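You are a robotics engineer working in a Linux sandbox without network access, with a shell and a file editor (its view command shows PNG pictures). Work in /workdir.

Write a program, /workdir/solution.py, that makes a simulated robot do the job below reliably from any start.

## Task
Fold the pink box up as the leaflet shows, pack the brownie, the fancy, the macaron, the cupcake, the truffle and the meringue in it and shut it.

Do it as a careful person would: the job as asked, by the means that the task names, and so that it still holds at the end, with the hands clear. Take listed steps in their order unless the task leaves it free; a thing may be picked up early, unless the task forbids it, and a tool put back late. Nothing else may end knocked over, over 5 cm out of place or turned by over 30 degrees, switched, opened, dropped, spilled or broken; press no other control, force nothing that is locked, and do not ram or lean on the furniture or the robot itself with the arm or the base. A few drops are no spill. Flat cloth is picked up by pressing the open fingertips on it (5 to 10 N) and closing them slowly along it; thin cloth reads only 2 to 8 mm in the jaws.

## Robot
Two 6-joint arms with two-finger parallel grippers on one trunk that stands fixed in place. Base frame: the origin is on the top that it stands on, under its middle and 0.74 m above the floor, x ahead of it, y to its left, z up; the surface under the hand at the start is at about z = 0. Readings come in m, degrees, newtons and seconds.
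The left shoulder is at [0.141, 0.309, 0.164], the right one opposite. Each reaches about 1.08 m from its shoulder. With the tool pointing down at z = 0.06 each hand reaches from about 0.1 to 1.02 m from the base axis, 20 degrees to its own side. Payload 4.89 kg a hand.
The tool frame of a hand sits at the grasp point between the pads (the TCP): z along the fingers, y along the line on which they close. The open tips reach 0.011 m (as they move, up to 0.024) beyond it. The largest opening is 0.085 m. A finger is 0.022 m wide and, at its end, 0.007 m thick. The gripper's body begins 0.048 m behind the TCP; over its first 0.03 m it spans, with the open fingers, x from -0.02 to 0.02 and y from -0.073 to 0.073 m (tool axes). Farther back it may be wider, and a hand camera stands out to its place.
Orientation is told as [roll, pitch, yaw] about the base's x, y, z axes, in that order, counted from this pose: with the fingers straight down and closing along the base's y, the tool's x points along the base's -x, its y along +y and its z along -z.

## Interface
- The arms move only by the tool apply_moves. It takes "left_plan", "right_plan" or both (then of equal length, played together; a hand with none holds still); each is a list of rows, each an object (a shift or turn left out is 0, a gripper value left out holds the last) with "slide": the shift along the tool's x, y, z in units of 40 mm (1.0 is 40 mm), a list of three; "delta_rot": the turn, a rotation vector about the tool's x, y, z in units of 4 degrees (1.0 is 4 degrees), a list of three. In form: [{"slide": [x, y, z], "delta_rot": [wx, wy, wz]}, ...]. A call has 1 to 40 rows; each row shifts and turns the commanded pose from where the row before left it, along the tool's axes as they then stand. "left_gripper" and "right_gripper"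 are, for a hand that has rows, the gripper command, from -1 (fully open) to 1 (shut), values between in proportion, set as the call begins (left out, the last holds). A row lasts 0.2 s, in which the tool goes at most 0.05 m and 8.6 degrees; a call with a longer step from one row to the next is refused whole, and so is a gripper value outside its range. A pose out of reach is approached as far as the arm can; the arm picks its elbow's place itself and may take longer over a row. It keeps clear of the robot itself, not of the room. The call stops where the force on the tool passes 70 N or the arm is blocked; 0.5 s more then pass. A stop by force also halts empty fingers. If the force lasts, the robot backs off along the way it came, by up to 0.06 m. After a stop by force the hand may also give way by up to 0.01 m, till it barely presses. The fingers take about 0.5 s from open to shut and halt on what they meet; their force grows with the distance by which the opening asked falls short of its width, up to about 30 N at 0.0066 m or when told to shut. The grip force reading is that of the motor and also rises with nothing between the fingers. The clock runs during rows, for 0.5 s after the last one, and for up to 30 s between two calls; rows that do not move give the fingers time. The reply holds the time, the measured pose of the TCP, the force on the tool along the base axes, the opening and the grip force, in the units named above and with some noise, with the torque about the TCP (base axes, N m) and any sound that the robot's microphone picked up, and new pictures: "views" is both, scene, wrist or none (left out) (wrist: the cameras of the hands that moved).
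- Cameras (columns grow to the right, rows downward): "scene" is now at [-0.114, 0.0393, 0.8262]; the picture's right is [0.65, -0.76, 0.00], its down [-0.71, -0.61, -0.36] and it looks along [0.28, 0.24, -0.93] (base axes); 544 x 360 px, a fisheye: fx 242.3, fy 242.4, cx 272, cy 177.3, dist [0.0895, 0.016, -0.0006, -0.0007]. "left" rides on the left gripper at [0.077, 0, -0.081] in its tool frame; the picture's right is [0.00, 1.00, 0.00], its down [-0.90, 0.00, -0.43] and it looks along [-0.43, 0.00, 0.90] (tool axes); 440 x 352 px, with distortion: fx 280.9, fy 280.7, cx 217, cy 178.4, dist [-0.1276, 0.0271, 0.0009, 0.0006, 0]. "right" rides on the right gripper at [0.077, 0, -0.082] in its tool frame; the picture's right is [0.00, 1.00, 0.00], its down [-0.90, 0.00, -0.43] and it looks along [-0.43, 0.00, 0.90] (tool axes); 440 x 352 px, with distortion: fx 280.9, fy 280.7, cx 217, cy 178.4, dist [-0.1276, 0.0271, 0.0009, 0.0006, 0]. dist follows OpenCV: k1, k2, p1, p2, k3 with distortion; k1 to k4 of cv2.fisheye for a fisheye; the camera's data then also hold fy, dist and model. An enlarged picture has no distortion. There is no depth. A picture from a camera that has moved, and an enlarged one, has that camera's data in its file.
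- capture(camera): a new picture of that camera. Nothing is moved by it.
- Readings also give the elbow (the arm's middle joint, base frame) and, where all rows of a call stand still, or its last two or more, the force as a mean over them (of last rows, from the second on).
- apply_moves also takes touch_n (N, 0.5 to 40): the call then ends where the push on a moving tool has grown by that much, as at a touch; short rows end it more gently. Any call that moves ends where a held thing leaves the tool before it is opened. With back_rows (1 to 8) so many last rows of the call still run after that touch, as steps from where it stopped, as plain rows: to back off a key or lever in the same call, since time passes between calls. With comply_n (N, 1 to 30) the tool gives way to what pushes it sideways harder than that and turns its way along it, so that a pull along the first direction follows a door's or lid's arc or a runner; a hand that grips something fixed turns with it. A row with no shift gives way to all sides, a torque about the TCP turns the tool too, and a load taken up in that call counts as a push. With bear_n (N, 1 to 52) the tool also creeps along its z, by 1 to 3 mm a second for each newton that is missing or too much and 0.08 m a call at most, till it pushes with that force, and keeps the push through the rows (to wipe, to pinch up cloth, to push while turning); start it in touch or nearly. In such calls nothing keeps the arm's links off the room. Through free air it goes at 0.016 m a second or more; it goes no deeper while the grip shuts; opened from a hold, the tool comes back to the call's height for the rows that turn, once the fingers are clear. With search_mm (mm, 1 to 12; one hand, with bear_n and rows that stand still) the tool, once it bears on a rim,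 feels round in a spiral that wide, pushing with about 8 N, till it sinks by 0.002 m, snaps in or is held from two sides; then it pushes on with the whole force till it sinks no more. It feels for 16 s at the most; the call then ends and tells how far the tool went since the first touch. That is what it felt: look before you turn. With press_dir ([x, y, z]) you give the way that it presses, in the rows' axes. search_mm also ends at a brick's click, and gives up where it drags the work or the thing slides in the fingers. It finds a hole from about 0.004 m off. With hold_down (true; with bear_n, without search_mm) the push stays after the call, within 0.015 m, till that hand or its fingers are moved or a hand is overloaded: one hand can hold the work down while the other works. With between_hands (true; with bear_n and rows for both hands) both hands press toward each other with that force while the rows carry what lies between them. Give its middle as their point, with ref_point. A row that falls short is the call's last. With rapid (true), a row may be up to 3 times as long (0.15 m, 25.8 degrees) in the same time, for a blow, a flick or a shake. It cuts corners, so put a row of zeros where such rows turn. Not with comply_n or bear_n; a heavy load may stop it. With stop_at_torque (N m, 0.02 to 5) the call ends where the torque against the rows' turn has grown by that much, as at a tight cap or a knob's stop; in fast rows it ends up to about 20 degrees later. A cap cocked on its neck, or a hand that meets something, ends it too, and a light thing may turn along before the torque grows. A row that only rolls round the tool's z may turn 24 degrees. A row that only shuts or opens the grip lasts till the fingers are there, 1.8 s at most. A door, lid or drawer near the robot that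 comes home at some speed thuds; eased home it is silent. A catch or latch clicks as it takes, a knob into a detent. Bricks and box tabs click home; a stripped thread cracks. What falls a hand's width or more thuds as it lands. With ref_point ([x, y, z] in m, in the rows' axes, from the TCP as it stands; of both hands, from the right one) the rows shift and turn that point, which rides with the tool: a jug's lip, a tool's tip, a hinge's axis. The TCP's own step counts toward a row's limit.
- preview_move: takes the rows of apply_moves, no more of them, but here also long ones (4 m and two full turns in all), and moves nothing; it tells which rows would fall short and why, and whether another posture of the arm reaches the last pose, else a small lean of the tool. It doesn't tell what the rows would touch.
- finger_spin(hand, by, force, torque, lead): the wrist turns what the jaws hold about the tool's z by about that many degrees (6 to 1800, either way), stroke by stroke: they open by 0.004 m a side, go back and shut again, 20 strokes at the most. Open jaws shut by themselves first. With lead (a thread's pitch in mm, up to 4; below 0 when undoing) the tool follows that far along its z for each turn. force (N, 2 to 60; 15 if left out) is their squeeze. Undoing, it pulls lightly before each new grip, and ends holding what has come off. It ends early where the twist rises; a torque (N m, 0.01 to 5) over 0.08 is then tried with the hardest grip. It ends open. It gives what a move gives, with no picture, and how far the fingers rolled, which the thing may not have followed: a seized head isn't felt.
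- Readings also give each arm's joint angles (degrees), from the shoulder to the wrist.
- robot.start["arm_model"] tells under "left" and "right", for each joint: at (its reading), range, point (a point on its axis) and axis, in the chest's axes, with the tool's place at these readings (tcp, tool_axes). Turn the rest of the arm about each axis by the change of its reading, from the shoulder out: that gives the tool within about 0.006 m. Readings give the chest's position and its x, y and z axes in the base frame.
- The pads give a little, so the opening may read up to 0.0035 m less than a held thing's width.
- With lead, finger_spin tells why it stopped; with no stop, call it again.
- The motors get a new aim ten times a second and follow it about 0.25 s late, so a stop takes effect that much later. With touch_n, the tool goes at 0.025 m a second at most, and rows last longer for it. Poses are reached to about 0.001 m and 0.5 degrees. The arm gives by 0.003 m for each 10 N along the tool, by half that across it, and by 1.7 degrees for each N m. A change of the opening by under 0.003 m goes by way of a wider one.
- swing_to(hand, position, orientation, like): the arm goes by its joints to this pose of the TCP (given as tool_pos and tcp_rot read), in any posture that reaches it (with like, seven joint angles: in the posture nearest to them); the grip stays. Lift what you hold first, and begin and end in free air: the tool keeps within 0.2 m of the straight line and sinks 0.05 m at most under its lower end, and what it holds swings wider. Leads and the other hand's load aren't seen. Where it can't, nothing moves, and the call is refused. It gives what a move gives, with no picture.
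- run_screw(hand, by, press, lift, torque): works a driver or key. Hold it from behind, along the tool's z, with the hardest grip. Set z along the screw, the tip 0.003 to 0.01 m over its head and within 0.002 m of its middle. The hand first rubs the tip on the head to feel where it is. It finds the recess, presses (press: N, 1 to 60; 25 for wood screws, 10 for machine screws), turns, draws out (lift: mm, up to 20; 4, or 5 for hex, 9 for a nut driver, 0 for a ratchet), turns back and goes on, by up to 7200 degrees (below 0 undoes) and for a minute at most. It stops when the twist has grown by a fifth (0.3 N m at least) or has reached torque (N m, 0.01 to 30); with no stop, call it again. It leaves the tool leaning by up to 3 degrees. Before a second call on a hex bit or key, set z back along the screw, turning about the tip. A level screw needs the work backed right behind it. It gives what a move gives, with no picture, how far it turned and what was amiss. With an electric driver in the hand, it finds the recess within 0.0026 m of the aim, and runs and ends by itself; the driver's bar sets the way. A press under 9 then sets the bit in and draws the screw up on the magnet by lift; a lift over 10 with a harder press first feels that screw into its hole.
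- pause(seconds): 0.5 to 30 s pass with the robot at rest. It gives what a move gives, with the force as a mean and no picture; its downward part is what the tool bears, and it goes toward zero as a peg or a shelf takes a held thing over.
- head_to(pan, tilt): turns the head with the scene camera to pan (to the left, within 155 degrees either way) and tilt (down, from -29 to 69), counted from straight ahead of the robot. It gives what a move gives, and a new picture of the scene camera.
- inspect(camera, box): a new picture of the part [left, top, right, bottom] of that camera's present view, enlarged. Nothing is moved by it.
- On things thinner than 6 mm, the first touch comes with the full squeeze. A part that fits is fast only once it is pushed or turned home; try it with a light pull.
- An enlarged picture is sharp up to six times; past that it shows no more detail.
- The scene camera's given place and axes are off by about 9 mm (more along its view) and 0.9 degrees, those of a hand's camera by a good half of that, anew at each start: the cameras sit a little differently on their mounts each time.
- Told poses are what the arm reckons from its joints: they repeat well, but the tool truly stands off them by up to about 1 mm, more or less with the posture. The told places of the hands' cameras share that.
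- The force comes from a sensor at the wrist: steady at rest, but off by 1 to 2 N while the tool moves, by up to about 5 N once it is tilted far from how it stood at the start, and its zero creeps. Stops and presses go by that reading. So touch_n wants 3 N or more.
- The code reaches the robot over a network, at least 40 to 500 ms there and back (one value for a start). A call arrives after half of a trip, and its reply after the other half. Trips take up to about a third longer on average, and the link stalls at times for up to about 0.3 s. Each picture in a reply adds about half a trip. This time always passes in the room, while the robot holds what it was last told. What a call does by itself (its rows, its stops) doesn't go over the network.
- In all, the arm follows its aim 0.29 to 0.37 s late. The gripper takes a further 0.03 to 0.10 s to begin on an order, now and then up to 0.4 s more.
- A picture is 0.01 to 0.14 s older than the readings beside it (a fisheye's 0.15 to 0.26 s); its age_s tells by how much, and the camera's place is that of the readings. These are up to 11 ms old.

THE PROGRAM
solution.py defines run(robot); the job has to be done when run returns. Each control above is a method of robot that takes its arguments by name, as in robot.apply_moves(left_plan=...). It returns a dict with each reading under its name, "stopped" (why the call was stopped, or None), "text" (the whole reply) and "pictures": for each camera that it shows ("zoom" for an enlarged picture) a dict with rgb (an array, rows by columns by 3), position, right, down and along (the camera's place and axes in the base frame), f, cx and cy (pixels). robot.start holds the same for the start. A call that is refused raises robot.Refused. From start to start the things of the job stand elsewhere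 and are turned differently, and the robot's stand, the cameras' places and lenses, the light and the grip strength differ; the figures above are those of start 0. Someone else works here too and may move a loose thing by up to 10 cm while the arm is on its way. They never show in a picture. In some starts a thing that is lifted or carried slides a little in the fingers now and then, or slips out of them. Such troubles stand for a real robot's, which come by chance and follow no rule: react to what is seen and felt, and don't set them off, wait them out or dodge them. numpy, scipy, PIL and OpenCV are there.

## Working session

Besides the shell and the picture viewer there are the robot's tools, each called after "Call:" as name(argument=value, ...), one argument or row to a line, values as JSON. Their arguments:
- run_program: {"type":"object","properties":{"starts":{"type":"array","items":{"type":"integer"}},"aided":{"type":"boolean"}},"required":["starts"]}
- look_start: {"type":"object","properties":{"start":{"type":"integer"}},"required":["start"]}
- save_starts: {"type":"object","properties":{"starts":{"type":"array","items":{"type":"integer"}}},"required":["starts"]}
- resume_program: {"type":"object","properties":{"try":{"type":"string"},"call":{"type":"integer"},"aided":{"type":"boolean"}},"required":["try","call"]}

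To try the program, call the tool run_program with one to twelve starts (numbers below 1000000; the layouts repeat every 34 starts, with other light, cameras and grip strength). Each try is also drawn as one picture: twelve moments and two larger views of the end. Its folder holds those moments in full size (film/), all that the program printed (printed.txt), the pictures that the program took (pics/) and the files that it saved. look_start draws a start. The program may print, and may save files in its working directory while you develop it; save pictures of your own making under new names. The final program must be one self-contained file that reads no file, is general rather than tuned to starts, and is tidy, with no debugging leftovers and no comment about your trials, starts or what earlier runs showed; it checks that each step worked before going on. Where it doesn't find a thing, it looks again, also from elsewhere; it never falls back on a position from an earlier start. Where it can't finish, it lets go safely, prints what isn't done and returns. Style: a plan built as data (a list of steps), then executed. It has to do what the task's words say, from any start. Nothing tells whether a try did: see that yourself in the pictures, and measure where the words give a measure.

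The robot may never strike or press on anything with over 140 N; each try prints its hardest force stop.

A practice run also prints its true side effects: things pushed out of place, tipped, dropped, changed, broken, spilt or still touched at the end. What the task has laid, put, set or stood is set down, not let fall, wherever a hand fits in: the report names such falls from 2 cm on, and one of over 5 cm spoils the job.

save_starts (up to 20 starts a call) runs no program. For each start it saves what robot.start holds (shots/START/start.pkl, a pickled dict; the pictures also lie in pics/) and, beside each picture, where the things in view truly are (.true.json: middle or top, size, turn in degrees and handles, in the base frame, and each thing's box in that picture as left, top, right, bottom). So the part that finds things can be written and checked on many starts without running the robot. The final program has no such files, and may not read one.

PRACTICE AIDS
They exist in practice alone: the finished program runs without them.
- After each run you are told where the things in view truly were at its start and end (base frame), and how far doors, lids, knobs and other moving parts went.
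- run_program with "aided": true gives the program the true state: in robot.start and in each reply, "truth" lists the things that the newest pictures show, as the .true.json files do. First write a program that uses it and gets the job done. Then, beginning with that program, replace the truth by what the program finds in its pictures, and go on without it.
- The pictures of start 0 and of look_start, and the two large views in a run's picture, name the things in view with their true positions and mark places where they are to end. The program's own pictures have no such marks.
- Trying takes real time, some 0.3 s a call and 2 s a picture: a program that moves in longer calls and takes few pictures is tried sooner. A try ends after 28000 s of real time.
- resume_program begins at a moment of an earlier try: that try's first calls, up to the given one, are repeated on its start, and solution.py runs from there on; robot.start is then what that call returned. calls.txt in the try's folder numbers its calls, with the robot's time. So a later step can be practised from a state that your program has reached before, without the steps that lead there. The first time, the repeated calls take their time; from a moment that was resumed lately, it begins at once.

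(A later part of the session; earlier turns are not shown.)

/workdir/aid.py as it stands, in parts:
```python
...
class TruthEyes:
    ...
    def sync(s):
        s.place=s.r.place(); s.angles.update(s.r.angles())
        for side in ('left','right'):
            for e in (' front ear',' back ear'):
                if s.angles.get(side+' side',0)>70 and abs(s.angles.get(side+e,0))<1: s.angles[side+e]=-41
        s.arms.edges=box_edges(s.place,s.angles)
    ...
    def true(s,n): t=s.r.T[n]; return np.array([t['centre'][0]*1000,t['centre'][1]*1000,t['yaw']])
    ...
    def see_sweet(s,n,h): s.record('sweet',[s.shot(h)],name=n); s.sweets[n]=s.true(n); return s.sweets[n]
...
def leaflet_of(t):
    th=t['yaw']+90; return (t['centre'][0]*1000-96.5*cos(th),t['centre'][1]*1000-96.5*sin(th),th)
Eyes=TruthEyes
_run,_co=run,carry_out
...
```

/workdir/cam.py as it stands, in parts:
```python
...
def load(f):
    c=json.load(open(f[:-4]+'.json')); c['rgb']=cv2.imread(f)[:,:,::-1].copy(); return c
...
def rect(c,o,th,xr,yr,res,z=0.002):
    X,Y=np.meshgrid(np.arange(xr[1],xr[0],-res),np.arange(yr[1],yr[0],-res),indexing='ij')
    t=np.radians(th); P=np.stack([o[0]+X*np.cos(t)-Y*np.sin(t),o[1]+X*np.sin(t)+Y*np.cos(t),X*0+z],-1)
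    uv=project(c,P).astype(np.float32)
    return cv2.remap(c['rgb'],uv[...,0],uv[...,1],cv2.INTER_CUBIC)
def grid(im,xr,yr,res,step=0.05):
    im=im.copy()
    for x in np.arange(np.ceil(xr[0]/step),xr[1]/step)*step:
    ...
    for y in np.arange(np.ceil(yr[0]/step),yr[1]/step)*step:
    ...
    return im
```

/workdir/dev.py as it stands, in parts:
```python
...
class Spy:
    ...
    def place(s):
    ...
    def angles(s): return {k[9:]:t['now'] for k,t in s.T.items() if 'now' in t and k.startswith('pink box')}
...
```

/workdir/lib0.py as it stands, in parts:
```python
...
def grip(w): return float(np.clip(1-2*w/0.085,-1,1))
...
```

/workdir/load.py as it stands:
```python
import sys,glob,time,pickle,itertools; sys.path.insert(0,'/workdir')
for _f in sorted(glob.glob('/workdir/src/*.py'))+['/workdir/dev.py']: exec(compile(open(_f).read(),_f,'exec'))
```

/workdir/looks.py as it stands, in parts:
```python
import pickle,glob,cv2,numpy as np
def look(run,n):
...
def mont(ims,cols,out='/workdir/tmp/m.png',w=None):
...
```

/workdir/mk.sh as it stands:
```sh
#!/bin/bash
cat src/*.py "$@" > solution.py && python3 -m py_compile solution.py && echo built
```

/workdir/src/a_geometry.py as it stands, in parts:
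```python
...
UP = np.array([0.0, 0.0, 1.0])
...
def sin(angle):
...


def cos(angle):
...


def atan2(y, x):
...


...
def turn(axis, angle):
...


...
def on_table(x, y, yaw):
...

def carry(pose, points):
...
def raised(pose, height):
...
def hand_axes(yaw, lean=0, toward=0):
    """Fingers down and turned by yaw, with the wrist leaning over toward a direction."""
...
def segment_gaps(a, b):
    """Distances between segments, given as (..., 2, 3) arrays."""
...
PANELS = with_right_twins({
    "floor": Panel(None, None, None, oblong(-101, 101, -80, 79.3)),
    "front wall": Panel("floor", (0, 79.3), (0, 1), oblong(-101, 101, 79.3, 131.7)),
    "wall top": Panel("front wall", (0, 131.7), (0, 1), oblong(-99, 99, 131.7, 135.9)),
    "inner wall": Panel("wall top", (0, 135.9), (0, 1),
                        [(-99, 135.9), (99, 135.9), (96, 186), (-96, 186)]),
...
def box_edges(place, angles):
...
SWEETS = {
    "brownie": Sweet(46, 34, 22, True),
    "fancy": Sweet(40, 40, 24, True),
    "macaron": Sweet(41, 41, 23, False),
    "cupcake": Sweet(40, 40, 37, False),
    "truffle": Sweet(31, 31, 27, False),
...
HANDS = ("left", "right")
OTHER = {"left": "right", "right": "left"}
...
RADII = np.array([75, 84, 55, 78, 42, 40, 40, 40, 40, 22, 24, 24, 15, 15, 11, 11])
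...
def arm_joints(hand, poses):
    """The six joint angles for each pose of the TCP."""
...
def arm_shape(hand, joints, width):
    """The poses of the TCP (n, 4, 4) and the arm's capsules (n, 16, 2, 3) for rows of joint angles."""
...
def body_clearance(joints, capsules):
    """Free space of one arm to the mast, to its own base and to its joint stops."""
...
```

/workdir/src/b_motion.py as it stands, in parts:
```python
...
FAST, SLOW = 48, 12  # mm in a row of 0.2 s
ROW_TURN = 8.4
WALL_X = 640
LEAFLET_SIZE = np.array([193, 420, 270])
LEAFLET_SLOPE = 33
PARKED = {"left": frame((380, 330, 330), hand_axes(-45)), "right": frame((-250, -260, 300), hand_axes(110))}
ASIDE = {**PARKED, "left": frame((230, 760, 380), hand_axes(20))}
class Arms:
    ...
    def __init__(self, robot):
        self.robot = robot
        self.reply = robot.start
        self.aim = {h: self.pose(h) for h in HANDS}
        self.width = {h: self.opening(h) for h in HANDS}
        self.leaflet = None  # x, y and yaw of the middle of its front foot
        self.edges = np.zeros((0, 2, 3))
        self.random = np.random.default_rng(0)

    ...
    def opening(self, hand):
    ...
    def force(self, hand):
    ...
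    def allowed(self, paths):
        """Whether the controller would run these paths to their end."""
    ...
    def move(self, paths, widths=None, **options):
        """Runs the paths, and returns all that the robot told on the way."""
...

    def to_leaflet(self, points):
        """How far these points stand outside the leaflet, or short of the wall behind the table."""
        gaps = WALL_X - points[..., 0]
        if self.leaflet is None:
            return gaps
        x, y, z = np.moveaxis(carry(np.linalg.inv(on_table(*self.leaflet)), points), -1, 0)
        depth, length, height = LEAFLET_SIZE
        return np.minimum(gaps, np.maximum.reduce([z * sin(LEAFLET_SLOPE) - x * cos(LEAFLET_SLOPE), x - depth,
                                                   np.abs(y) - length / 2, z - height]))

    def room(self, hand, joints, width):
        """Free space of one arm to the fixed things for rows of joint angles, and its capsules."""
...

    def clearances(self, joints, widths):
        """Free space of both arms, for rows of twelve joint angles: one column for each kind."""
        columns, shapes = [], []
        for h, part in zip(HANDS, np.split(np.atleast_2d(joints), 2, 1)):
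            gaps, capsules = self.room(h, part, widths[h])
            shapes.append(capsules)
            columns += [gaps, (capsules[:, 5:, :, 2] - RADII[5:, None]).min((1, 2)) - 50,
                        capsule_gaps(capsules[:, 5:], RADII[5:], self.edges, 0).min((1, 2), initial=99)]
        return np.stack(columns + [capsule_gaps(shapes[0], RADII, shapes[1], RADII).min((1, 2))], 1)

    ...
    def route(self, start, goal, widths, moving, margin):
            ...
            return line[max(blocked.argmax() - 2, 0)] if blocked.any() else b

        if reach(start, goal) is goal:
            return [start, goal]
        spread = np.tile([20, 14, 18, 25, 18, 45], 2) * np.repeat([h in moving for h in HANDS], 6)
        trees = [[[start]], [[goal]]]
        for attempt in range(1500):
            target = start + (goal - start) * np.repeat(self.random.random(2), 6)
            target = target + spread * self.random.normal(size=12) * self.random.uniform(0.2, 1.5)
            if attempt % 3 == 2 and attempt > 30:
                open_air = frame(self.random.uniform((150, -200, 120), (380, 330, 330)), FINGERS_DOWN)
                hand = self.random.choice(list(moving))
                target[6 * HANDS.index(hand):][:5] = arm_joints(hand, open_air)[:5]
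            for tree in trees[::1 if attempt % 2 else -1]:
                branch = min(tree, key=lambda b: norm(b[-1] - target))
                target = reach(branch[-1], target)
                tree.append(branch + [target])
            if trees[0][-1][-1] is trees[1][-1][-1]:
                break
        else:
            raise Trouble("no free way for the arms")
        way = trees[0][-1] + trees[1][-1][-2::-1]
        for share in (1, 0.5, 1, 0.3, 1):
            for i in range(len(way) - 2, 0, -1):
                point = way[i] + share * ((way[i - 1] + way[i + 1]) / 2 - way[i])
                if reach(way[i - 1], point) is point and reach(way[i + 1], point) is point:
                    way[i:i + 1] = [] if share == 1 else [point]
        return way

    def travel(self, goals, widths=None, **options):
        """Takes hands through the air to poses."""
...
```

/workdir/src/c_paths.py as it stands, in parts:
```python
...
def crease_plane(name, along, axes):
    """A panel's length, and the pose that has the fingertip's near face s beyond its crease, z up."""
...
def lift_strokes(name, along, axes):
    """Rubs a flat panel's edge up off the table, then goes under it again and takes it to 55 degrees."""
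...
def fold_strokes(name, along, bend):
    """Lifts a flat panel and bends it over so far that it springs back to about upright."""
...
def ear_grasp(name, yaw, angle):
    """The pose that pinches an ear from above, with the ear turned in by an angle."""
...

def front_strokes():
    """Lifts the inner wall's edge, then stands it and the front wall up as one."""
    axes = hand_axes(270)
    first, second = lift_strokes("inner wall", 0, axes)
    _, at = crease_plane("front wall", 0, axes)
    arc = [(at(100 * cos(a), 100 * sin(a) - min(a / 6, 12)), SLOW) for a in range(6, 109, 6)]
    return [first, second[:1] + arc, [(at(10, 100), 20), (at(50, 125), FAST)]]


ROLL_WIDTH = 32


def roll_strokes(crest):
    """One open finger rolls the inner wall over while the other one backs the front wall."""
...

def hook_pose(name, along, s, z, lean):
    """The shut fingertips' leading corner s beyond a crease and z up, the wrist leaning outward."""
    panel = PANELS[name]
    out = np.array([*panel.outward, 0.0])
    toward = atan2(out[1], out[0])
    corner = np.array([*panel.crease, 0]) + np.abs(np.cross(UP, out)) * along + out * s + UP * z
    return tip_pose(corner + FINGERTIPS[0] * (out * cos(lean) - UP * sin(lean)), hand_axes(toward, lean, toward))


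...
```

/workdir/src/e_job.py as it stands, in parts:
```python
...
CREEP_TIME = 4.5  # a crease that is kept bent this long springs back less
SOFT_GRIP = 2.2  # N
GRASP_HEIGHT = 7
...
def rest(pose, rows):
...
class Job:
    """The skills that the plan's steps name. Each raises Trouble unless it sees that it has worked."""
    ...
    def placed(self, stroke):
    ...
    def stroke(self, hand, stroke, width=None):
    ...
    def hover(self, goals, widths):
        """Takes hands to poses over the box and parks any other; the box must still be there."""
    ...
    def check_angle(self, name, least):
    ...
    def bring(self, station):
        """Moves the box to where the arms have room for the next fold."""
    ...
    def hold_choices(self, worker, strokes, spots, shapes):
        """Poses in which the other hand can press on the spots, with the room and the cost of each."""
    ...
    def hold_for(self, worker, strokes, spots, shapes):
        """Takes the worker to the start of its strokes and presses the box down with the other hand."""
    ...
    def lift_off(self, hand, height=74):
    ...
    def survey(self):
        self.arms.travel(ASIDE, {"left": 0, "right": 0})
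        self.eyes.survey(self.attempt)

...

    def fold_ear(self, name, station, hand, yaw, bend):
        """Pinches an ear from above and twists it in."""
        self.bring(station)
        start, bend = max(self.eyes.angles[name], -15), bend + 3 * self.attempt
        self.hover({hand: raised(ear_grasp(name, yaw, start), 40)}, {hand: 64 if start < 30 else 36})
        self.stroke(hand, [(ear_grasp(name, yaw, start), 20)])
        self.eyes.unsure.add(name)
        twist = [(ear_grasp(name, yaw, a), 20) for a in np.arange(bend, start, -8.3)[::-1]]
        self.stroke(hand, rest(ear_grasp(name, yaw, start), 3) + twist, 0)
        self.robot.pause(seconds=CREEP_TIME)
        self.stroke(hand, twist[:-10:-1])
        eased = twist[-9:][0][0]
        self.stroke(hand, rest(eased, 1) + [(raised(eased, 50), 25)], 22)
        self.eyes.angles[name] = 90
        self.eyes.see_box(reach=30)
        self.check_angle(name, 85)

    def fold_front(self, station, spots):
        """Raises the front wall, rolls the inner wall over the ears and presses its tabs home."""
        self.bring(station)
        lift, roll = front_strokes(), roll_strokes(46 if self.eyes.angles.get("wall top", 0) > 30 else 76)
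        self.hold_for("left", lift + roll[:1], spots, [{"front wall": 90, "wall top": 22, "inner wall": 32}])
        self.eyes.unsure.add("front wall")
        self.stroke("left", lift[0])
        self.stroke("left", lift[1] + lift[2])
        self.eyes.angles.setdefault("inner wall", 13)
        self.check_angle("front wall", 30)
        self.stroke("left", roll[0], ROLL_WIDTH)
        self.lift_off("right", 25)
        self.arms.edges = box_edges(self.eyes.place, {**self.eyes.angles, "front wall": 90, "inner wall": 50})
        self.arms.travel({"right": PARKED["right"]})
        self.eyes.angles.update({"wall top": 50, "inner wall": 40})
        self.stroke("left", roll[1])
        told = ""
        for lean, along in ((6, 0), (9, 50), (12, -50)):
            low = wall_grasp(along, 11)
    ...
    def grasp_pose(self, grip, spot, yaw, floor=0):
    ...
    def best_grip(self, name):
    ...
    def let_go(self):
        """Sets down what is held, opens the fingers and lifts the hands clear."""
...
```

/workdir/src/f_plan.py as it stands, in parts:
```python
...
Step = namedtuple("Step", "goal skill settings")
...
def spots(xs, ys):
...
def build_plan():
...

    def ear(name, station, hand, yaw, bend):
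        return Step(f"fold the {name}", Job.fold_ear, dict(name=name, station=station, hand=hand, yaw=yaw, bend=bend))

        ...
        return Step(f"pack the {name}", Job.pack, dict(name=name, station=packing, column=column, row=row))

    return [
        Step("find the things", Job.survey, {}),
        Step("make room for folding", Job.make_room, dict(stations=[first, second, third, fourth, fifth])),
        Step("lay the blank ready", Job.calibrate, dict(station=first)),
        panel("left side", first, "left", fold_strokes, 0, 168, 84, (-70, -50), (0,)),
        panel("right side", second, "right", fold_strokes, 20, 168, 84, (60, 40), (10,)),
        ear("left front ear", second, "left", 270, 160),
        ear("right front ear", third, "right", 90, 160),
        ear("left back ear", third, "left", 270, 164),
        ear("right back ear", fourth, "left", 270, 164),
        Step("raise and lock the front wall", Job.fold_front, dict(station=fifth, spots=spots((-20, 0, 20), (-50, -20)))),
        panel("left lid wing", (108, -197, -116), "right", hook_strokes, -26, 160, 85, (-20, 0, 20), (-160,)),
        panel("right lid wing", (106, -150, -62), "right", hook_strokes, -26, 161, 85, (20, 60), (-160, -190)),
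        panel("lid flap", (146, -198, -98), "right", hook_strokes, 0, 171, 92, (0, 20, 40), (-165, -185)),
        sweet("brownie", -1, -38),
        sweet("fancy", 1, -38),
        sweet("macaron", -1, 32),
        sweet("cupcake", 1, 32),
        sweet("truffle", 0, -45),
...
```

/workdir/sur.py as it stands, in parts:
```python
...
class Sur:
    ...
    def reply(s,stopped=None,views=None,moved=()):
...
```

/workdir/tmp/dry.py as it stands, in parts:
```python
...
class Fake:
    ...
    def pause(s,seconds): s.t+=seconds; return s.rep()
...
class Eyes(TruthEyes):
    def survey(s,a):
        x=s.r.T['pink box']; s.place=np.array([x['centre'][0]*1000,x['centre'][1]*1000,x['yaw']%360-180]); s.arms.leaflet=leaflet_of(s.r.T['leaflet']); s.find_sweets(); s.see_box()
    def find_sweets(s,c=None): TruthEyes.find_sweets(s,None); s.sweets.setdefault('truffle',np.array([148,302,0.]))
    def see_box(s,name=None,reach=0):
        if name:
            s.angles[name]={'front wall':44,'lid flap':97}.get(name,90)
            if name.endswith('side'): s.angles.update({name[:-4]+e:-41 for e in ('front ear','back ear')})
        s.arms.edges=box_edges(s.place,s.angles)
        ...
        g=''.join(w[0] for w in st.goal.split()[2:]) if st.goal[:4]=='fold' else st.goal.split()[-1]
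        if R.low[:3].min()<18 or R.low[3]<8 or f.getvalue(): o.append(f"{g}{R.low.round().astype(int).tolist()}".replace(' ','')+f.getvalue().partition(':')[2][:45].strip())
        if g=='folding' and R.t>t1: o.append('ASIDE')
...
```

View /workdir/tmp/m.png

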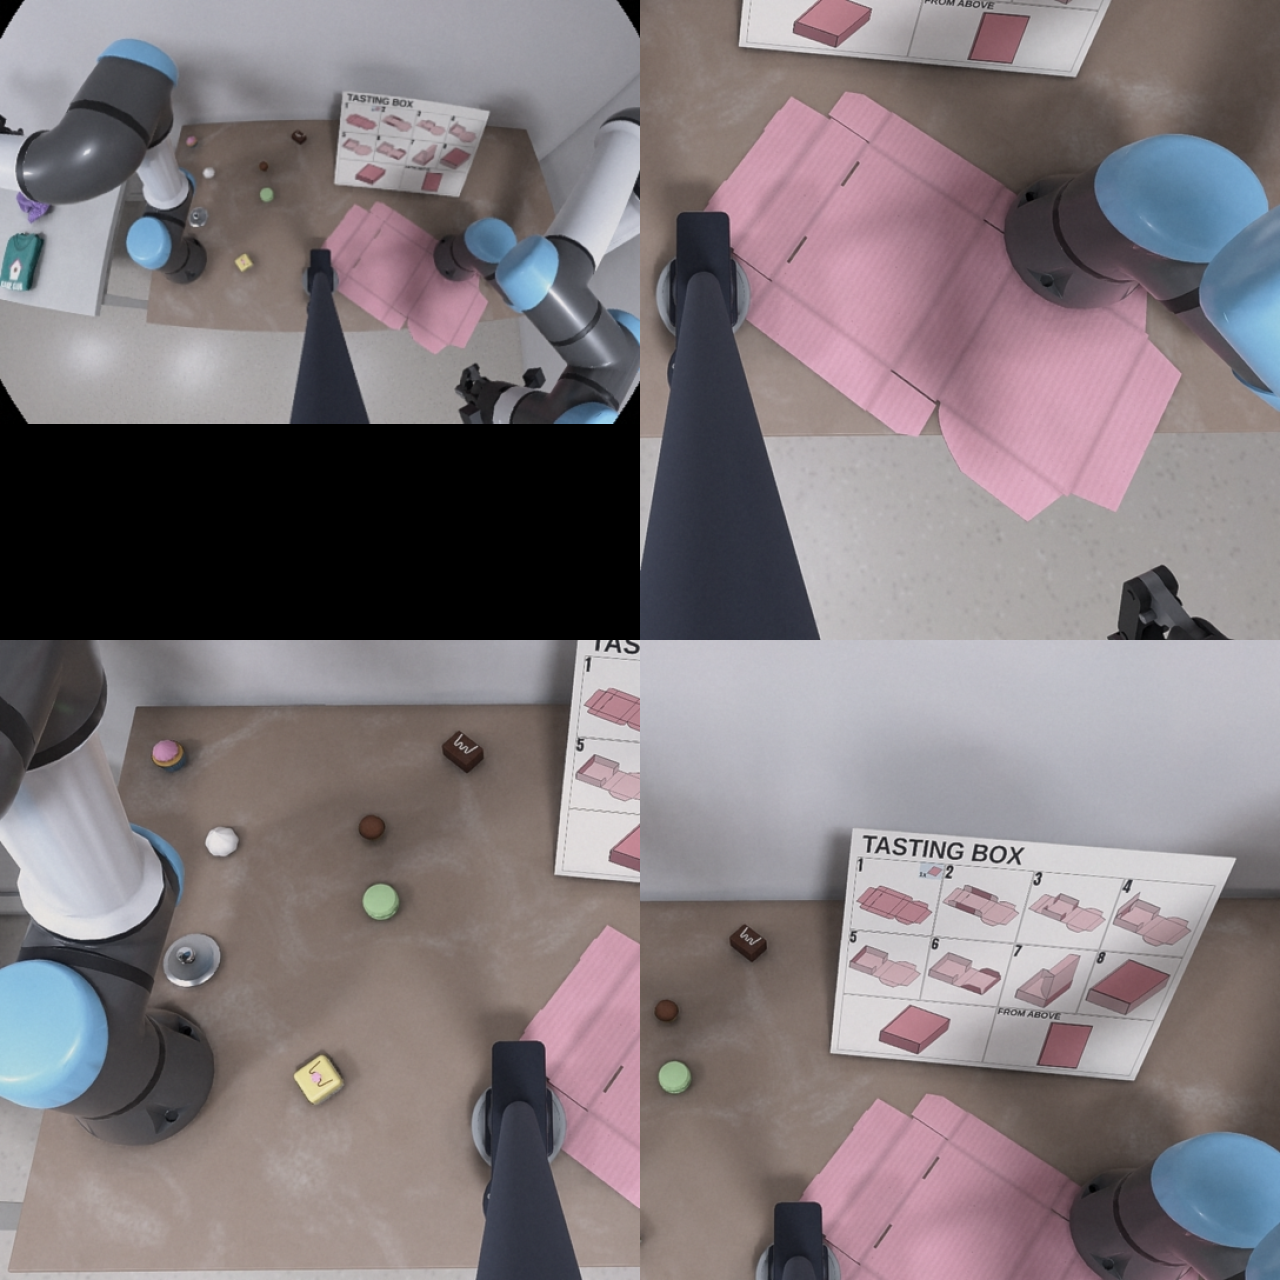

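```bash
cd /workdir && cat > tmp/edge.py <<'E'
import sys; sys.path.insert(0,'/workdir')
import cam,cv2,glob,numpy as np
ims=[]
for s in (0,1,2,3,4,5,6,7,8,9,10,11,12,13,14,15,16,17,18,19,21,22,23,23):
    c=cam.load(glob.glob(f'shots/{s}/pics/*scene.png')[0]); xr,yr=(.4,.8),(-.4,.7)
    im=cam.rect(c,(0,0),0,xr,yr,.0035,0)[:,:,::-1].copy()
    for x,col in ((.55,(0,0,255)),(.6,(0,255,255)),(.65,(255,0,0))): im[int((.8-x)/.0035),::6]=col
    cv2.putText(im,str(s),(3,110),0,.5,(0,0,0)); ims.append(im)
cv2.imwrite('tmp/m.png',np.vstack([np.hstack(ims[i:i+4]) for i in range(0,24,4)]))
E
python3 tmp/edge.py; python3 - <<'E'
import pickle,numpy as np
T=pickle.load(open('/workdir/tmp/truth.pkl','rb'))
for n,t in T.items():
    st=pickle.load(open(f'/workdir/shots/{n}/start.pkl','rb'))
    far=max((round(v['centre'][0]*1000),round(v['centre'][1]*1000)) for k,v in t.items() if k in('brownie','fancy','macaron','cupcake','truffle','meringue'))
    print(n,far,'leaf',[round(c*1000) for c in t['leaflet']['centre'][:2]],t['leaflet']['yaw'],'L',[round(c*1000) for c in st['left_tool_pos']],round(st['left_tcp_rot'][2]),'R',[round(c*1000) for c in st['right_tool_pos']],round(st['right_tcp_rot'][2]))
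E
```

```text
0 (516, 293) leaf [391, -153] -83.0 L [404, 506, 321] 0 R [473, 41, 290] 0
1 (555, 369) leaf [429, -220] -85.0 L [480, 438, 314] 0 R [559, -47, 246] 0
2 (472, 318) leaf [414, -340] -105.0 L [419, 373, 302] 0 R [558, -56, 242] 0
3 (462, 159) leaf [443, -281] -104.0 L [496, 418, 262] 0 R [559, -41, 278] 0
4 (475, 405) leaf [441, -117] -90.0 L [290, 753, 244] 0 R [471, 55, 288] 0
5 (550, 304) leaf [482, -302] -98.0 L [463, 316, 262] 0 R [534, -174, 298] 0
6 (515, 250) leaf [435, -222] -94.0 L [545, 486, 235] 0 R [388, 28, 321] 0
7 (447, 112) leaf [430, -188] -96.0 L [518, 547, 327] 0 R [561, -8, 240] 0
8 (571, 273) leaf [446, -240] -79.0 L [555, 394, 272] 0 R [556, -77, 315] 0
9 (483, 242) leaf [405, -222] -87.0 L [435, 448, 303] 0 R [474, -27, 267] 0
10 (480, 8) leaf [421, -300] -90.0 L [576, 427, 309] 0 R [550, -108, 328] 0
11 (500, 239) leaf [466, -183] -84.0 L [501, 410, 341] 0 R [468, -78, 340] 0
12 (491, 70) leaf [383, -267] -96.0 L [330, 781, 254] 0 R [475, -7, 237] 0
13 (541, 238) leaf [471, -105] -89.0 L [563, 476, 272] 0 R [557, -69, 263] 0
14 (504, 483) leaf [467, -15] -78.0 L [292, 768, 248] 0 R [475, 4, 251] 0
15 (503, 89) leaf [479, -192] -86.0 L [472, 304, 238] 0 R [525, -197, 335] 0
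16 (411, 205) leaf [490, -153] -97.0 L [377, 506, 275] 0 R [561, -8, 318] 0
17 (515, 313) leaf [410, -248] -92.0 L [436, 537, 305] 0 R [387, 34, 318] 0
18 (423, 312) leaf [446, -232] -83.0 L [397, 530, 278] 0 R [388, 28, 247] 0
19 (497, 503) leaf [426, -245] -84.0 L [421, 497, 313] 0 R [474, 24, 320] 0
21 (450, 125) leaf [463, -289] -80.0 L [420, 524, 312] 0 R [472, 50, 285] 0
22 (462, 258) leaf [457, -342] -88.0 L [532, 283, 294] 0 R [532, -178, 340] 0
23 (455, 114) leaf [477, -302] -83.0 L [516, 219, 304] 0 R [540, -153, 317] 0
```

View /workdir/tmp/m.png

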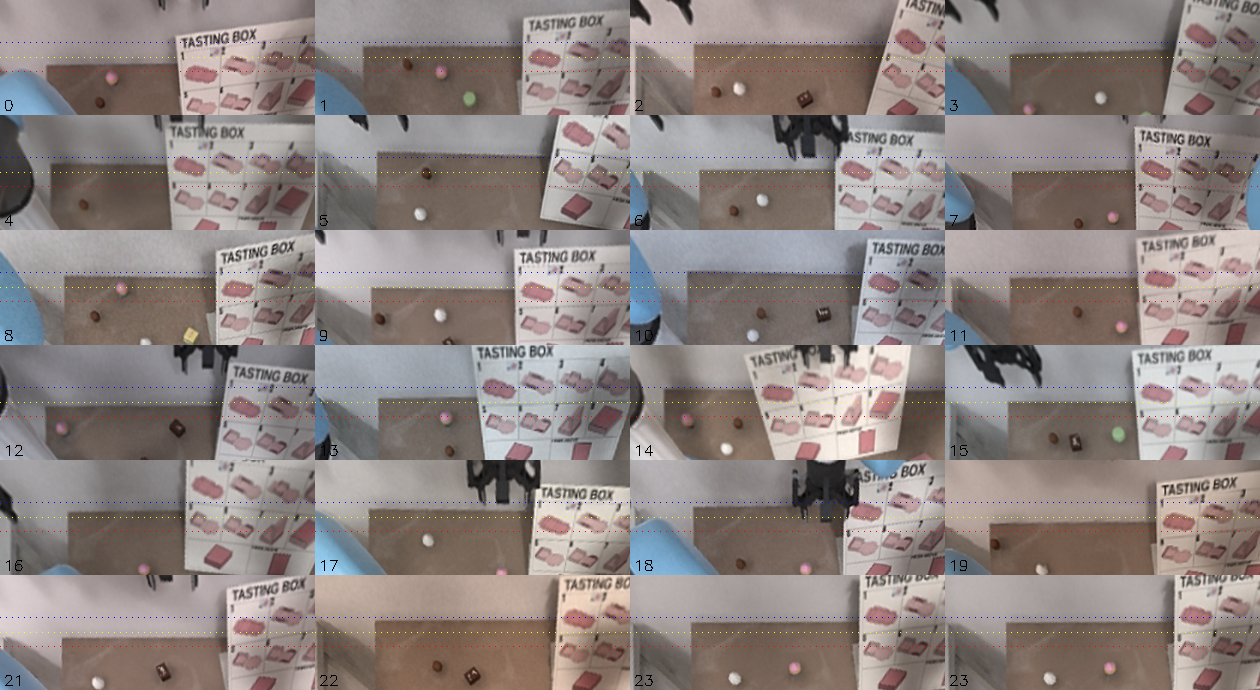

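```bash
cd /workdir && python3 - <<'E'
from looks import *; import cam
ims=[]
for r in ('046_start12','046_start17','046_start3'):
    c=look(r,1)['pics'][0]; xr,yr=(-1.2,.9),(-1.6,1.6)
    ims.append(cam.grid(cam.rect(c,(0,0),0,xr,yr,.005,-.74),xr,yr,.005,.2))
c=cam.load('shots/14/pics/000_scene.png'); ims.append(cam.grid(cam.rect(c,(0,0),0,xr,yr,.005,0),xr,yr,.005,.2))
mont(ims,2)
E
```

```text
(no output)
```

View /workdir/tmp/m.png

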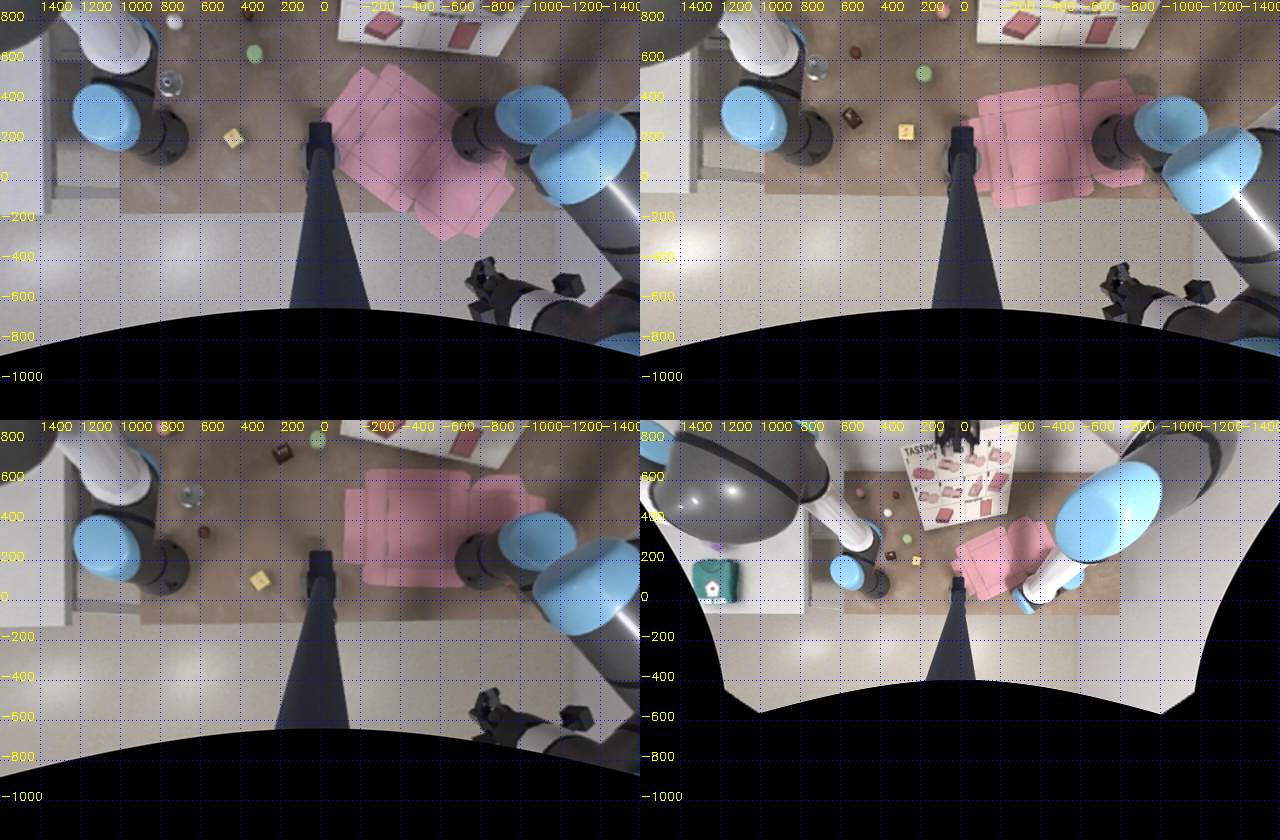

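```bash
cd /workdir && export OMP_NUM_THREADS=1
cat > tmp/h1.py <<'E'
import sys; sys.argv=sys.argv[:1]; exec(open('/workdir/tmp/dry.py').read())
R=Fake(12); job=Job(R); R.A=job.arms; R.E=job.eyes; job.eyes.survey(0); E=job.eyes; A=job.arms; A.aim.update(PARKED); A.leaflet=(285,-230,0)
ang={'left side':90,'right side':90,**{f'{s} {e} ear':-41 for s in HANDS for e in('front','back')}}
S=spots((-70,0,70),(165,110,50,0,-50,-105,-160,-220,-270))
def show(holds,room,cost,k=4):
    o=np.argsort(-(room-cost)); seen=set()
    for i in o:
        tip=tuple((carry(holds[i],(0,0,24))[:2]/10).round().astype(int)*10)
        if tip not in seen:
            seen.add(tip); z=holds[i][:3,2]; print('   ',[int(t) for t in tip],'room',round(room[i]),'lean',round(np.degrees(np.arccos(-z[2]))),'to',round(atan2(-z[1],-z[0])),end=';')
            if len(seen)>=k: break
    print()
if __name__=='__main__':
  for name,st,hand,yaw in (("left front ear",(97,-184,7),"left",270),("right front ear",(68,-197,17),"right",90),("left back ear",(68,-197,17),"left",270),("right back ear",(106,-204,-30),"left",270)):
    E.place=np.array(st,float); E.angles=dict(ang)
    tw=[[(raised(ear_grasp(name,yaw,-15),40),1)]+[(ear_grasp(name,yaw,a),1) for a in np.linspace(-15,160,16)]+[(raised(ear_grasp(name,yaw,90),50),1)]]
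    print(name); show(*job.hold_choices(hand,tw,S,[{}])); ang[name]=90
E
time python3 tmp/h1.py
```

```text
left front ear
    [-70, 110] room 14 lean 15 to 180;    [-70, -50] room 10 lean 15 to 120;    [70, -270] room 10 lean 45 to -60;    [0, -50] room 7 lean 45 to 150;
right front ear
    [70, -160] room 51 lean 30 to 60;    [70, 110] room 48 lean 30 to 0;    [0, 0] room 36 lean 45 to 0;    [0, -50] room 35 lean 30 to 0;
left back ear
    [-70, 110] room 43 lean 30 to 180;    [-70, 160] room 24 lean 30 to -150;    [-70, -50] room 6 lean 15 to 120;    [0, 50] room 4 lean 45 to 150;
right back ear
    [-70, -270] room 19 lean 30 to -120;    [-70, -220] room 13 lean 45 to -120;    [0, -270] room 1 lean 45 to -150;    [-70, -160] room -11 lean 45 to -120;
real	0m3.409s
user	0m2.574s
sys	0m0.596s
```

```bash
cd /workdir && export OMP_NUM_THREADS=1 && cat > ed.py <<'E'
def sub(path,*pairs):
    s=open('/workdir/'+path).read()
    for a,b in zip(pairs[::2],pairs[1::2]):
        if isinstance(a,tuple):
            i=s.index(a[0]); j=s.index(a[1],i) if a[1] else len(s); s=s[:i]+b+s[j:]
        else:
            assert s.count(a)>=1,('missing',a); s=s.replace(a,b)
    open('/workdir/'+path,'w').write(s)
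E
python3 - <<'E'
from ed import sub
sub('src/b_motion.py',
"WALL_X = 640\n","ELBOW_ROOM = 950  # how far to either side the arms may swing\n",
"        self.leaflet = None  # x, y and yaw of the middle of its front foot\n",
"        self.leaflet = None  # x, y and yaw of the middle of its front foot\n        self.wall = None  # the same, for the wall behind the table\n",
("    def to_leaflet","    def clearances"),
'''    def to_furniture(self, points):
        """How far points stand off the wall and the leaflet. Until these are seen, only the air close by is free."""
        if self.wall is None:
            return np.minimum(580 - points[..., 0], np.maximum(points[..., 2] - LEAFLET_SIZE[2], -points[..., 0]))
        x, y, z = np.moveaxis(carry(np.linalg.inv(on_table(*self.leaflet)), points), -1, 0)
        depth, length, height = LEAFLET_SIZE
        leaflet = np.maximum.reduce([z * sin(LEAFLET_SLOPE) - x * cos(LEAFLET_SLOPE), x - depth,
                                     np.abs(y) - length / 2, z - height])
        wall = -carry(np.linalg.inv(on_table(*self.wall)), points)[..., 0]
        sides = np.minimum(ELBOW_ROOM, 620 + 1.5 * points[..., 2]) - np.abs(points[..., 1])
        return np.minimum.reduce([leaflet, wall, sides])

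    def room(self, hand, joints, width):
        """Free space of one arm to the fixed things for rows of joint angles, and its capsules."""
        capsules = arm_shape(hand, joints, width)[1]
        gaps = self.to_furniture(capsules[:, 3:]) - RADII[3:, None]
        return np.minimum(gaps.min((1, 2)), body_clearance(joints, capsules)), capsules

''',
"self.random.uniform(0.2, 1.5)","self.random.uniform(0.1, min(0.3 + attempt / 50, 1.5))",
"for share in (1, 0.5, 1, 0.3, 1):","for share in (1, 0.5, 1, 0.5, 0.25, 1, 0.15):")
sub('src/e_job.py',"to_leaflet","to_furniture",
'''        self.arms.travel(ASIDE, {"left": 0, "right": 0})
''','''        if not self.attempt:
            self.arms.move({h: [(raised(p, max(370 - p[2, 3], 0)), FAST)] for h, p in self.arms.aim.items()})
        self.arms.travel(ASIDE, {"left": 0, "right": 0})
''',
("    def fold_ear","    def fold_front"),
'''    def fold_ear(self, name, station, hand, yaw):
        """Pinches an ear from above and twists it in, farther by as much as the box turns along."""
        self.bring(station)
        start = max(self.eyes.angles[name], -15)
        self.hover({hand: raised(ear_grasp(name, yaw, start), 40)}, {hand: 64 if start < 30 else 36})
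        box, heading = self.box(), self.eyes.place[2]
        way = np.sign(PANELS[name].crease[0]) * PANELS[name].outward[1]

        def twist(a, b):
            return [(box @ ear_grasp(name, yaw, angle), 20) for angle in np.linspace(a, b, int(abs(b - a) / 8.3) + 2)]

        self.arms.move({hand: twist(start, start)[:1]})
        self.eyes.unsure.add(name)
        bend = 92 + SPRING_BACK
        self.arms.move({hand: twist(start, start) + twist(start, bend)}, {hand: 0})
        self.eyes.angles[name] = bend
        for wait in (3, 1.5, 1, 1):
            self.robot.pause(seconds=wait)
            self.eyes.see_box(pivot=PANELS[name].crease)
            missing = 91 + SPRING_BACK + way * (self.eyes.place[2] - heading) - bend
            more = {hand: twist(bend, bend + np.clip(missing + 1, 0, 15))}
            if missing < 1.5 or not self.arms.allowed(more):
                break
            self.arms.move(more)
            bend += min(missing + 1, 15)
        self.arms.move({hand: twist(bend, bend - SPRING_BACK)})
        self.arms.move({hand: rest(self.arms.aim[hand], 1) + [(raised(self.arms.aim[hand], 50), 25)]}, {hand: 22})
        self.eyes.angles[name] = 90
        self.check_angle(name, 85)

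''',
"SOFT_GRIP =","SPRING_BACK = 66\nSOFT_GRIP =")
sub('src/f_plan.py',"def ear(name, station, hand, yaw, bend)","def ear(name, station, hand, yaw)",", yaw=yaw, bend=bend",", yaw=yaw","270, 160)","270)","90, 160)","90)","270, 164)","270)")
sub('src/c_paths.py',
("def front_strokes","ROLL_WIDTH"),'''def front_strokes():
    """Lifts the inner wall's edge, then stands it and the front wall up as one."""
    def at(s, z, lean):
        return hook_pose("front wall", 0, s, z, lean, 180)

    first, second = lift_strokes("inner wall", 0, hand_axes(270))
    arc = [(at(100 * cos(a), 100 * sin(a) - min(a / 6, 12), np.interp(a, (60, 108), (0, 20))), SLOW)
           for a in range(6, 109, 6)]
    return [first, second[:1] + arc, [(at(10, 100, 12), 20), (at(50, 125, 4), FAST)]]


''',
"def hook_pose(name, along, s, z, lean):","def hook_pose(name, along, s, z, lean, yaw=0):",
"hand_axes(toward, lean, toward))","hand_axes(toward + yaw, lean, toward))")
sub('aid.py',"def see_box(s,name=None,reach=0):","def see_box(s,name=None,reach=0,pivot=None):",
"s.arms.leaflet=leaflet_of(s.r.T['leaflet']);","s.arms.leaflet=leaflet_of(s.r.T['leaflet']); s.arms.wall=wall_of(s.r.T['leaflet']);",
"Eyes=TruthEyes",'''LAY={(391,-153):(0,575),(429,-220):(1,636),(414,-340):(2,647),(443,-281):(3,610),(441,-117):(4,625),(482,-302):(5,658),(435,-222):(6,606),(430,-188):(7,604),(446,-240):(8,632),(405,-222):(9,592),(421,-300):(10,645),(466,-183):(11,630),(383,-267):(12,583),(471,-105):(13,612),(467,-15):(14,644),(479,-192):(15,600),(490,-153):(16,616),(410,-248):(17,622),(446,-232):(18,635),(426,-245):(19,578),(463,-289):(21,578),(457,-342):(22,638),(477,-302):(23,634)}
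def layout(t): return LAY[min(LAY,key=lambda k:abs(k[0]-1000*t['centre'][0])+abs(k[1]-1000*t['centre'][1]))]
def wall_of(t): return (layout(t)[1]+8,0,0)
Eyes=TruthEyes''')
sub('tmp/dry.py',"def see_box(s,name=None,reach=0):","def see_box(s,name=None,reach=0,pivot=None):\n        if pivot and pivot not in s.packed:\n            s.packed.add(pivot); d=12*np.sign(pivot[0]*pivot[1]); p=carry(on_table(*s.place),(*pivot,0)); s.place=np.array([*(p+turn(UP,d)@(np.array([*s.place[:2],0])-p))[:2],s.place[2]+d])",
"s.arms.leaflet=leaflet_of(s.r.T['leaflet']);","s.arms.leaflet=leaflet_of(s.r.T['leaflet']); s.arms.wall=wall_of(s.r.T['leaflet']);",
"R.low[:3].min()<18 or R.low[3]<8","R.low[:2].min()<22 or R.low[2]<27 or R.low[3]<0")
E
cat > dry.sh <<'E'
export OMP_NUM_THREADS=1; cd /workdir
(timeout 560 python3 tmp/dry.py 0 1 2 3 4 5 6 7 8 9 10 11 > tmp/a.txt 2>&1 &  timeout 560 python3 tmp/dry.py 12 13 14 15 16 17 18 19 21 22 23 > tmp/b.txt 2>&1; wait); cat tmp/a.txt tmp/b.txt | cut -c1-230
E
bash dry.sh
```

```text
0 531 29s v8 lbe[0,68,35,45] wall[45,31,27,10] macaron[41,28,26,72]
1 497 10s v8 things[38,-41,58,99] lbe[0,68,35,69] wall[45,31,27,46]
2 494 9s v8 things[42,-40,52,99] lfe[37,82,91,-41] rfe[86,36,146,-41] lbe[0,68,35,16] wall[45,31,27,109]
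3 517 34s v8 things[15,-41,61,99] lfe[37,82,91,-25] rfe[86,36,146,-25] lbe[0,68,35,31] wall[45,31,27,119] truffle[34,35,20,124]
4 511 13s v8 things[3,32,112,99] ASIDE lbe[0,68,35,80] wall[45,31,27,71]
5 493 9s v8 things[15,-15,111,99] lbe[0,68,35,89] wall[45,31,27,142]
6 517 28s v8 things[-27,33,146,99] lfe[37,82,89,-12] rfe[72,36,146,-12] lbe[0,68,35,46] wall[45,31,27,75]
7 498 9s v8 things[-1,-46,57,99] lbe[0,68,35,30] wall[45,31,27,71]
8 505 11s v8 things[-37,-42,93,99] lbe[0,68,35,99] wall[45,31,27,41]
9 497 13s v8 things[42,18,122,99] lfe[37,82,90,-19] rfe[29,36,146,-19] lbe[0,65,35,38] wall[45,31,27,27]
10 498 10s v8 things[-58,-33,117,99] lfe[37,83,91,-13] rfe[64,36,146,-13] lbe[0,68,35,45] wall[45,31,27,51]
11 497 11s v8 things[16,39,209,99] lbe[0,68,35,112] wall[45,31,27,84]
12 502 13s v8 things[10,-2,160,99] lfe[35,83,93,-60] rfe[50,39,140,-60] lbe[8,72,28,5] wall[45,31,27,33]
13 506 10s v8 things[-45,-43,99,99] ASIDE lbe[0,68,35,100] wall[45,31,27,101]
14 518 15s v8 things[5,8,138,99] lbe[0,68,35,168] wall[45,31,27,105]
15 502 10s v8 things[-1,-7,94,99] lbe[0,68,35,117] wall[45,31,27,100]
16 496 9s v8 things[39,-51,29,99] lbe[0,68,35,81] wall[45,31,27,128]
17 512 16s v8 lfe[37,83,93,-30] rfe[51,36,146,-30] lbe[0,68,35,28] wall[45,31,27,46] brownie[39,38,13,80]
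18 495 13s v8 things[25,5,97,99] lbe[0,68,35,90] wall[45,31,27,55]
19 522 43s v8 lbe[0,68,35,66] wall[45,31,27,37] fancy[36,29,39,98]no free way for the arms.
21 531 31s v8 ASIDE lbe[0,68,35,105] wall[45,31,27,53]
22 493 8s v8 things[-17,-18,149,99] lbe[0,68,35,83] wall[45,31,27,78]
23 508 8s v8 things[1,-22,124,99] ASIDE lbe[0,68,35,112] wall[45,31,27,78]
```

```bash
cd /workdir && export OMP_NUM_THREADS=1 && cat > tmp/h2.py <<'E'
__name__='x'; exec(open('/workdir/tmp/h1.py').read())
E.angles={k:90 for k in ang}; A.wall=(590,0,0)
lift,roll=front_strokes(),roll_strokes(76)
P=np.array([p for s in lift+roll for p,_ in s])
for st in [(106,-197,-26),(112,-197,-26),(106,-190,-26),(106,-197,-20),(106,-197,-32),(106,-185,-34),(100,-180,-40),(115,-180,-32),(115,-170,-42)]:
    E.place=np.array(st,float); e=box_edges(E.place,E.angles); e=e[e[...,2].max(1)>10]
    base=segment_gaps(e,np.array([(60,-420,0),(60,-420,60.)])).min()-97
    print(st,'worker',round(A.room('left',arm_joints('left',job.box()@P),0)[0].min()),'base',round(base),end=''); show(*job.hold_choices('left',lift+roll[:1],spots((-50,-20,0,20),(-110,-50,-20,10)),[{"front wall": 90, "wall top": 22, "inner wall": 32}]),2)
E
python3 tmp/h2.py
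```

```text
(106, -197, -26) worker 46 base 45    [-50, -110] room 38 lean 30 to 180;    [-50, -50] room 27 lean 15 to 120;
(112, -197, -26) worker 49 base 48    [-50, -110] room 34 lean 30 to 180;    [-50, -50] room 27 lean 15 to 120;
(106, -190, -26) worker 43 base 52    [-50, -110] room 42 lean 30 to 180;    [-20, -50] room 28 lean 15 to 150;
(106, -197, -20) worker 40 base 50    [-50, -50] room 27 lean 15 to 120;    [0, -50] room 26 lean 30 to 150;
(106, -197, -32) worker 50 base 38    [-50, -110] room 42 lean 30 to 180;    [0, -50] room 34 lean 30 to 180;
(106, -185, -34) worker 45 base 45    [-50, -110] room 42 lean 30 to 180;    [-20, -110] room 42 lean 30 to 180;
(100, -180, -40) worker 36 base 36    [-50, -110] room 58 lean 30 to -150;    [20, -50] room 43 lean 30 to 180;
(115, -180, -32) worker 43 base 57    [-50, -110] room 40 lean 30 to 180;    [-20, -50] room 36 lean 15 to 150;
(115, -170, -42) worker 19 base 50    [-50, -110] room 60 lean 30 to -150;    [-20, -50] room 45 lean 15 to 180;
```

```bash
cd /workdir && export OMP_NUM_THREADS=1 && python3 - <<'E'
from ed import sub
sub('src/f_plan.py',"(106, -197, -26)","(108, -182, -35)","spots((-20, 0, 20), (-50, -20))","spots((-20, 0, 20), (-55,))")
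E
cat > e7.py <<'E'
# experiments: edge lift forces, soft grip
def edge_trials(job,name,station,hand,along,spots_,axes,strokes):
    job.bring(station); R=job.robot; A=job.arms; h2=OTHER[hand]
    job.hold_for(hand,strokes,spots_,[{name:45},{name:90}]); hold=A.aim[h2]
    length,at=crease_plane(name,along,axes)
    job.stroke(hand,[(at(length+6,12),32)])
    for up,bite in ((0,2),(0,3),(0,4),(0,5),(0,6),(0,8),(3.5,3),(3.5,4),(3.5,6),(3.5,9),(0,None),(3.5,None)):
      try:
        A.move({h2:[(raised(hold,up),5)]}); R.capture(camera=hand); job.eyes.sync(); p0=job.eyes.place; o=f'{name} hold{A.force(h2)[2]:.0f} bite{bite}'
        if bite is None:
            job.stroke(hand,[(at(length+4,-1.2),7)])
            A.move({hand:job.placed([(at(length-8,-1.2),1.5)])},touch_n=9)
            s=length-(np.linalg.inv(job.box())@A.pose(hand)-at(0,0))[:2,3]@PANELS[name].outward; o+=f' touch {s:.1f} {bool(A.reply["stopped"])}'; r=length-s-2
            job.stroke(hand,[(at(r,-1.2),4.5)])
        else:
            r=length-bite
            job.stroke(hand,[(at(length+6,-1.2),7),(at(r,-1.2),4.5)])
        o+=f' F{A.force(hand).round()} H{A.force(h2).round()}'
        job.stroke(hand,[(at(r*cos(a),r*sin(a)),SLOW) for a in (5,10,15)]); R.capture(camera=hand)
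        print(o,f'-> {R.angles().get(name)} F{A.force(hand).round()} d{R.place()-p0}'.replace('. ',' '))
      except Trouble as t: print(o,'STOP',str(t)[20:110])
      job.stroke(hand,[(at(length+8,14),12)])
def grip_trials(job,name,deltas):
    R=job.robot; A=job.arms; grip=job.best_grip(name); hand=grip.hand
    if hand!='left': return
    for i,d in enumerate(deltas):
        pose=job.grasp_pose(grip,job.eyes.true(name),grip.yaw)
        if not i: A.travel({**ASIDE,hand:raised(pose,70)},{hand:grip.width+20}); job.eyes.see_sweet(name,hand); A.move({hand:[(raised(pose,40),30),(pose,14)]})
        o=f'{name} d{d} cmd{grip.width-d}'
        try:
            A.move({hand:rest(pose,1)},{hand:grip.width-d}); o+=f' o{A.opening(hand):.1f} g{A.reply[hand+"_grasp_force"]}'
            A.move({hand:[(raised(pose,12),6)]}); o+=f' up o{A.opening(hand):.1f} g{A.reply[hand+"_grasp_force"]} z{R.T[name]["centre"][2]*1000-SWEETS[name].height/2:.0f}'
            A.move({hand:[(pose,6)]})
        except Trouble as t: o+=' '+str(t)[45:90]
        print(o); A.move({hand:rest(pose,1)},{hand:grip.width+(20 if i%2 else 7)})
    job.lift_off(hand,90)
def experiment(job):
    n=layout(job.robot.T['leaflet'])[0]; print('full grip',job.arms.reply['left_grasp_force'])
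    if n in (17,3):
        first,second=(80,-195,0),(97,-184,7)
        if n==3: edge_trials(job,'left side',first,'left',0,spots((-70,-50),(0,)),hand_axes(0),fold_strokes('left side',0,168))
        else: edge_trials(job,'right side',second,'right',20,spots((60,40),(10,)),hand_axes(0),fold_strokes('right side',20,168))
    else:
        for name,k in (('brownie',7),('fancy',4),('macaron',5),('cupcake',7),('truffle',6),('meringue',7)):
            try: grip_trials(job,name,(0.5,1,1.5,2,2.5,3,4)[:k])
            except Trouble as t: print(name,t); job.let_go()
ATTEMPTS=1
def build_plan(): return [Step("find the things", Job.survey, {}),Step('exp',experiment,{})]
E
./mk.sh dev.py aid.py e7.py
```

```text
built
```

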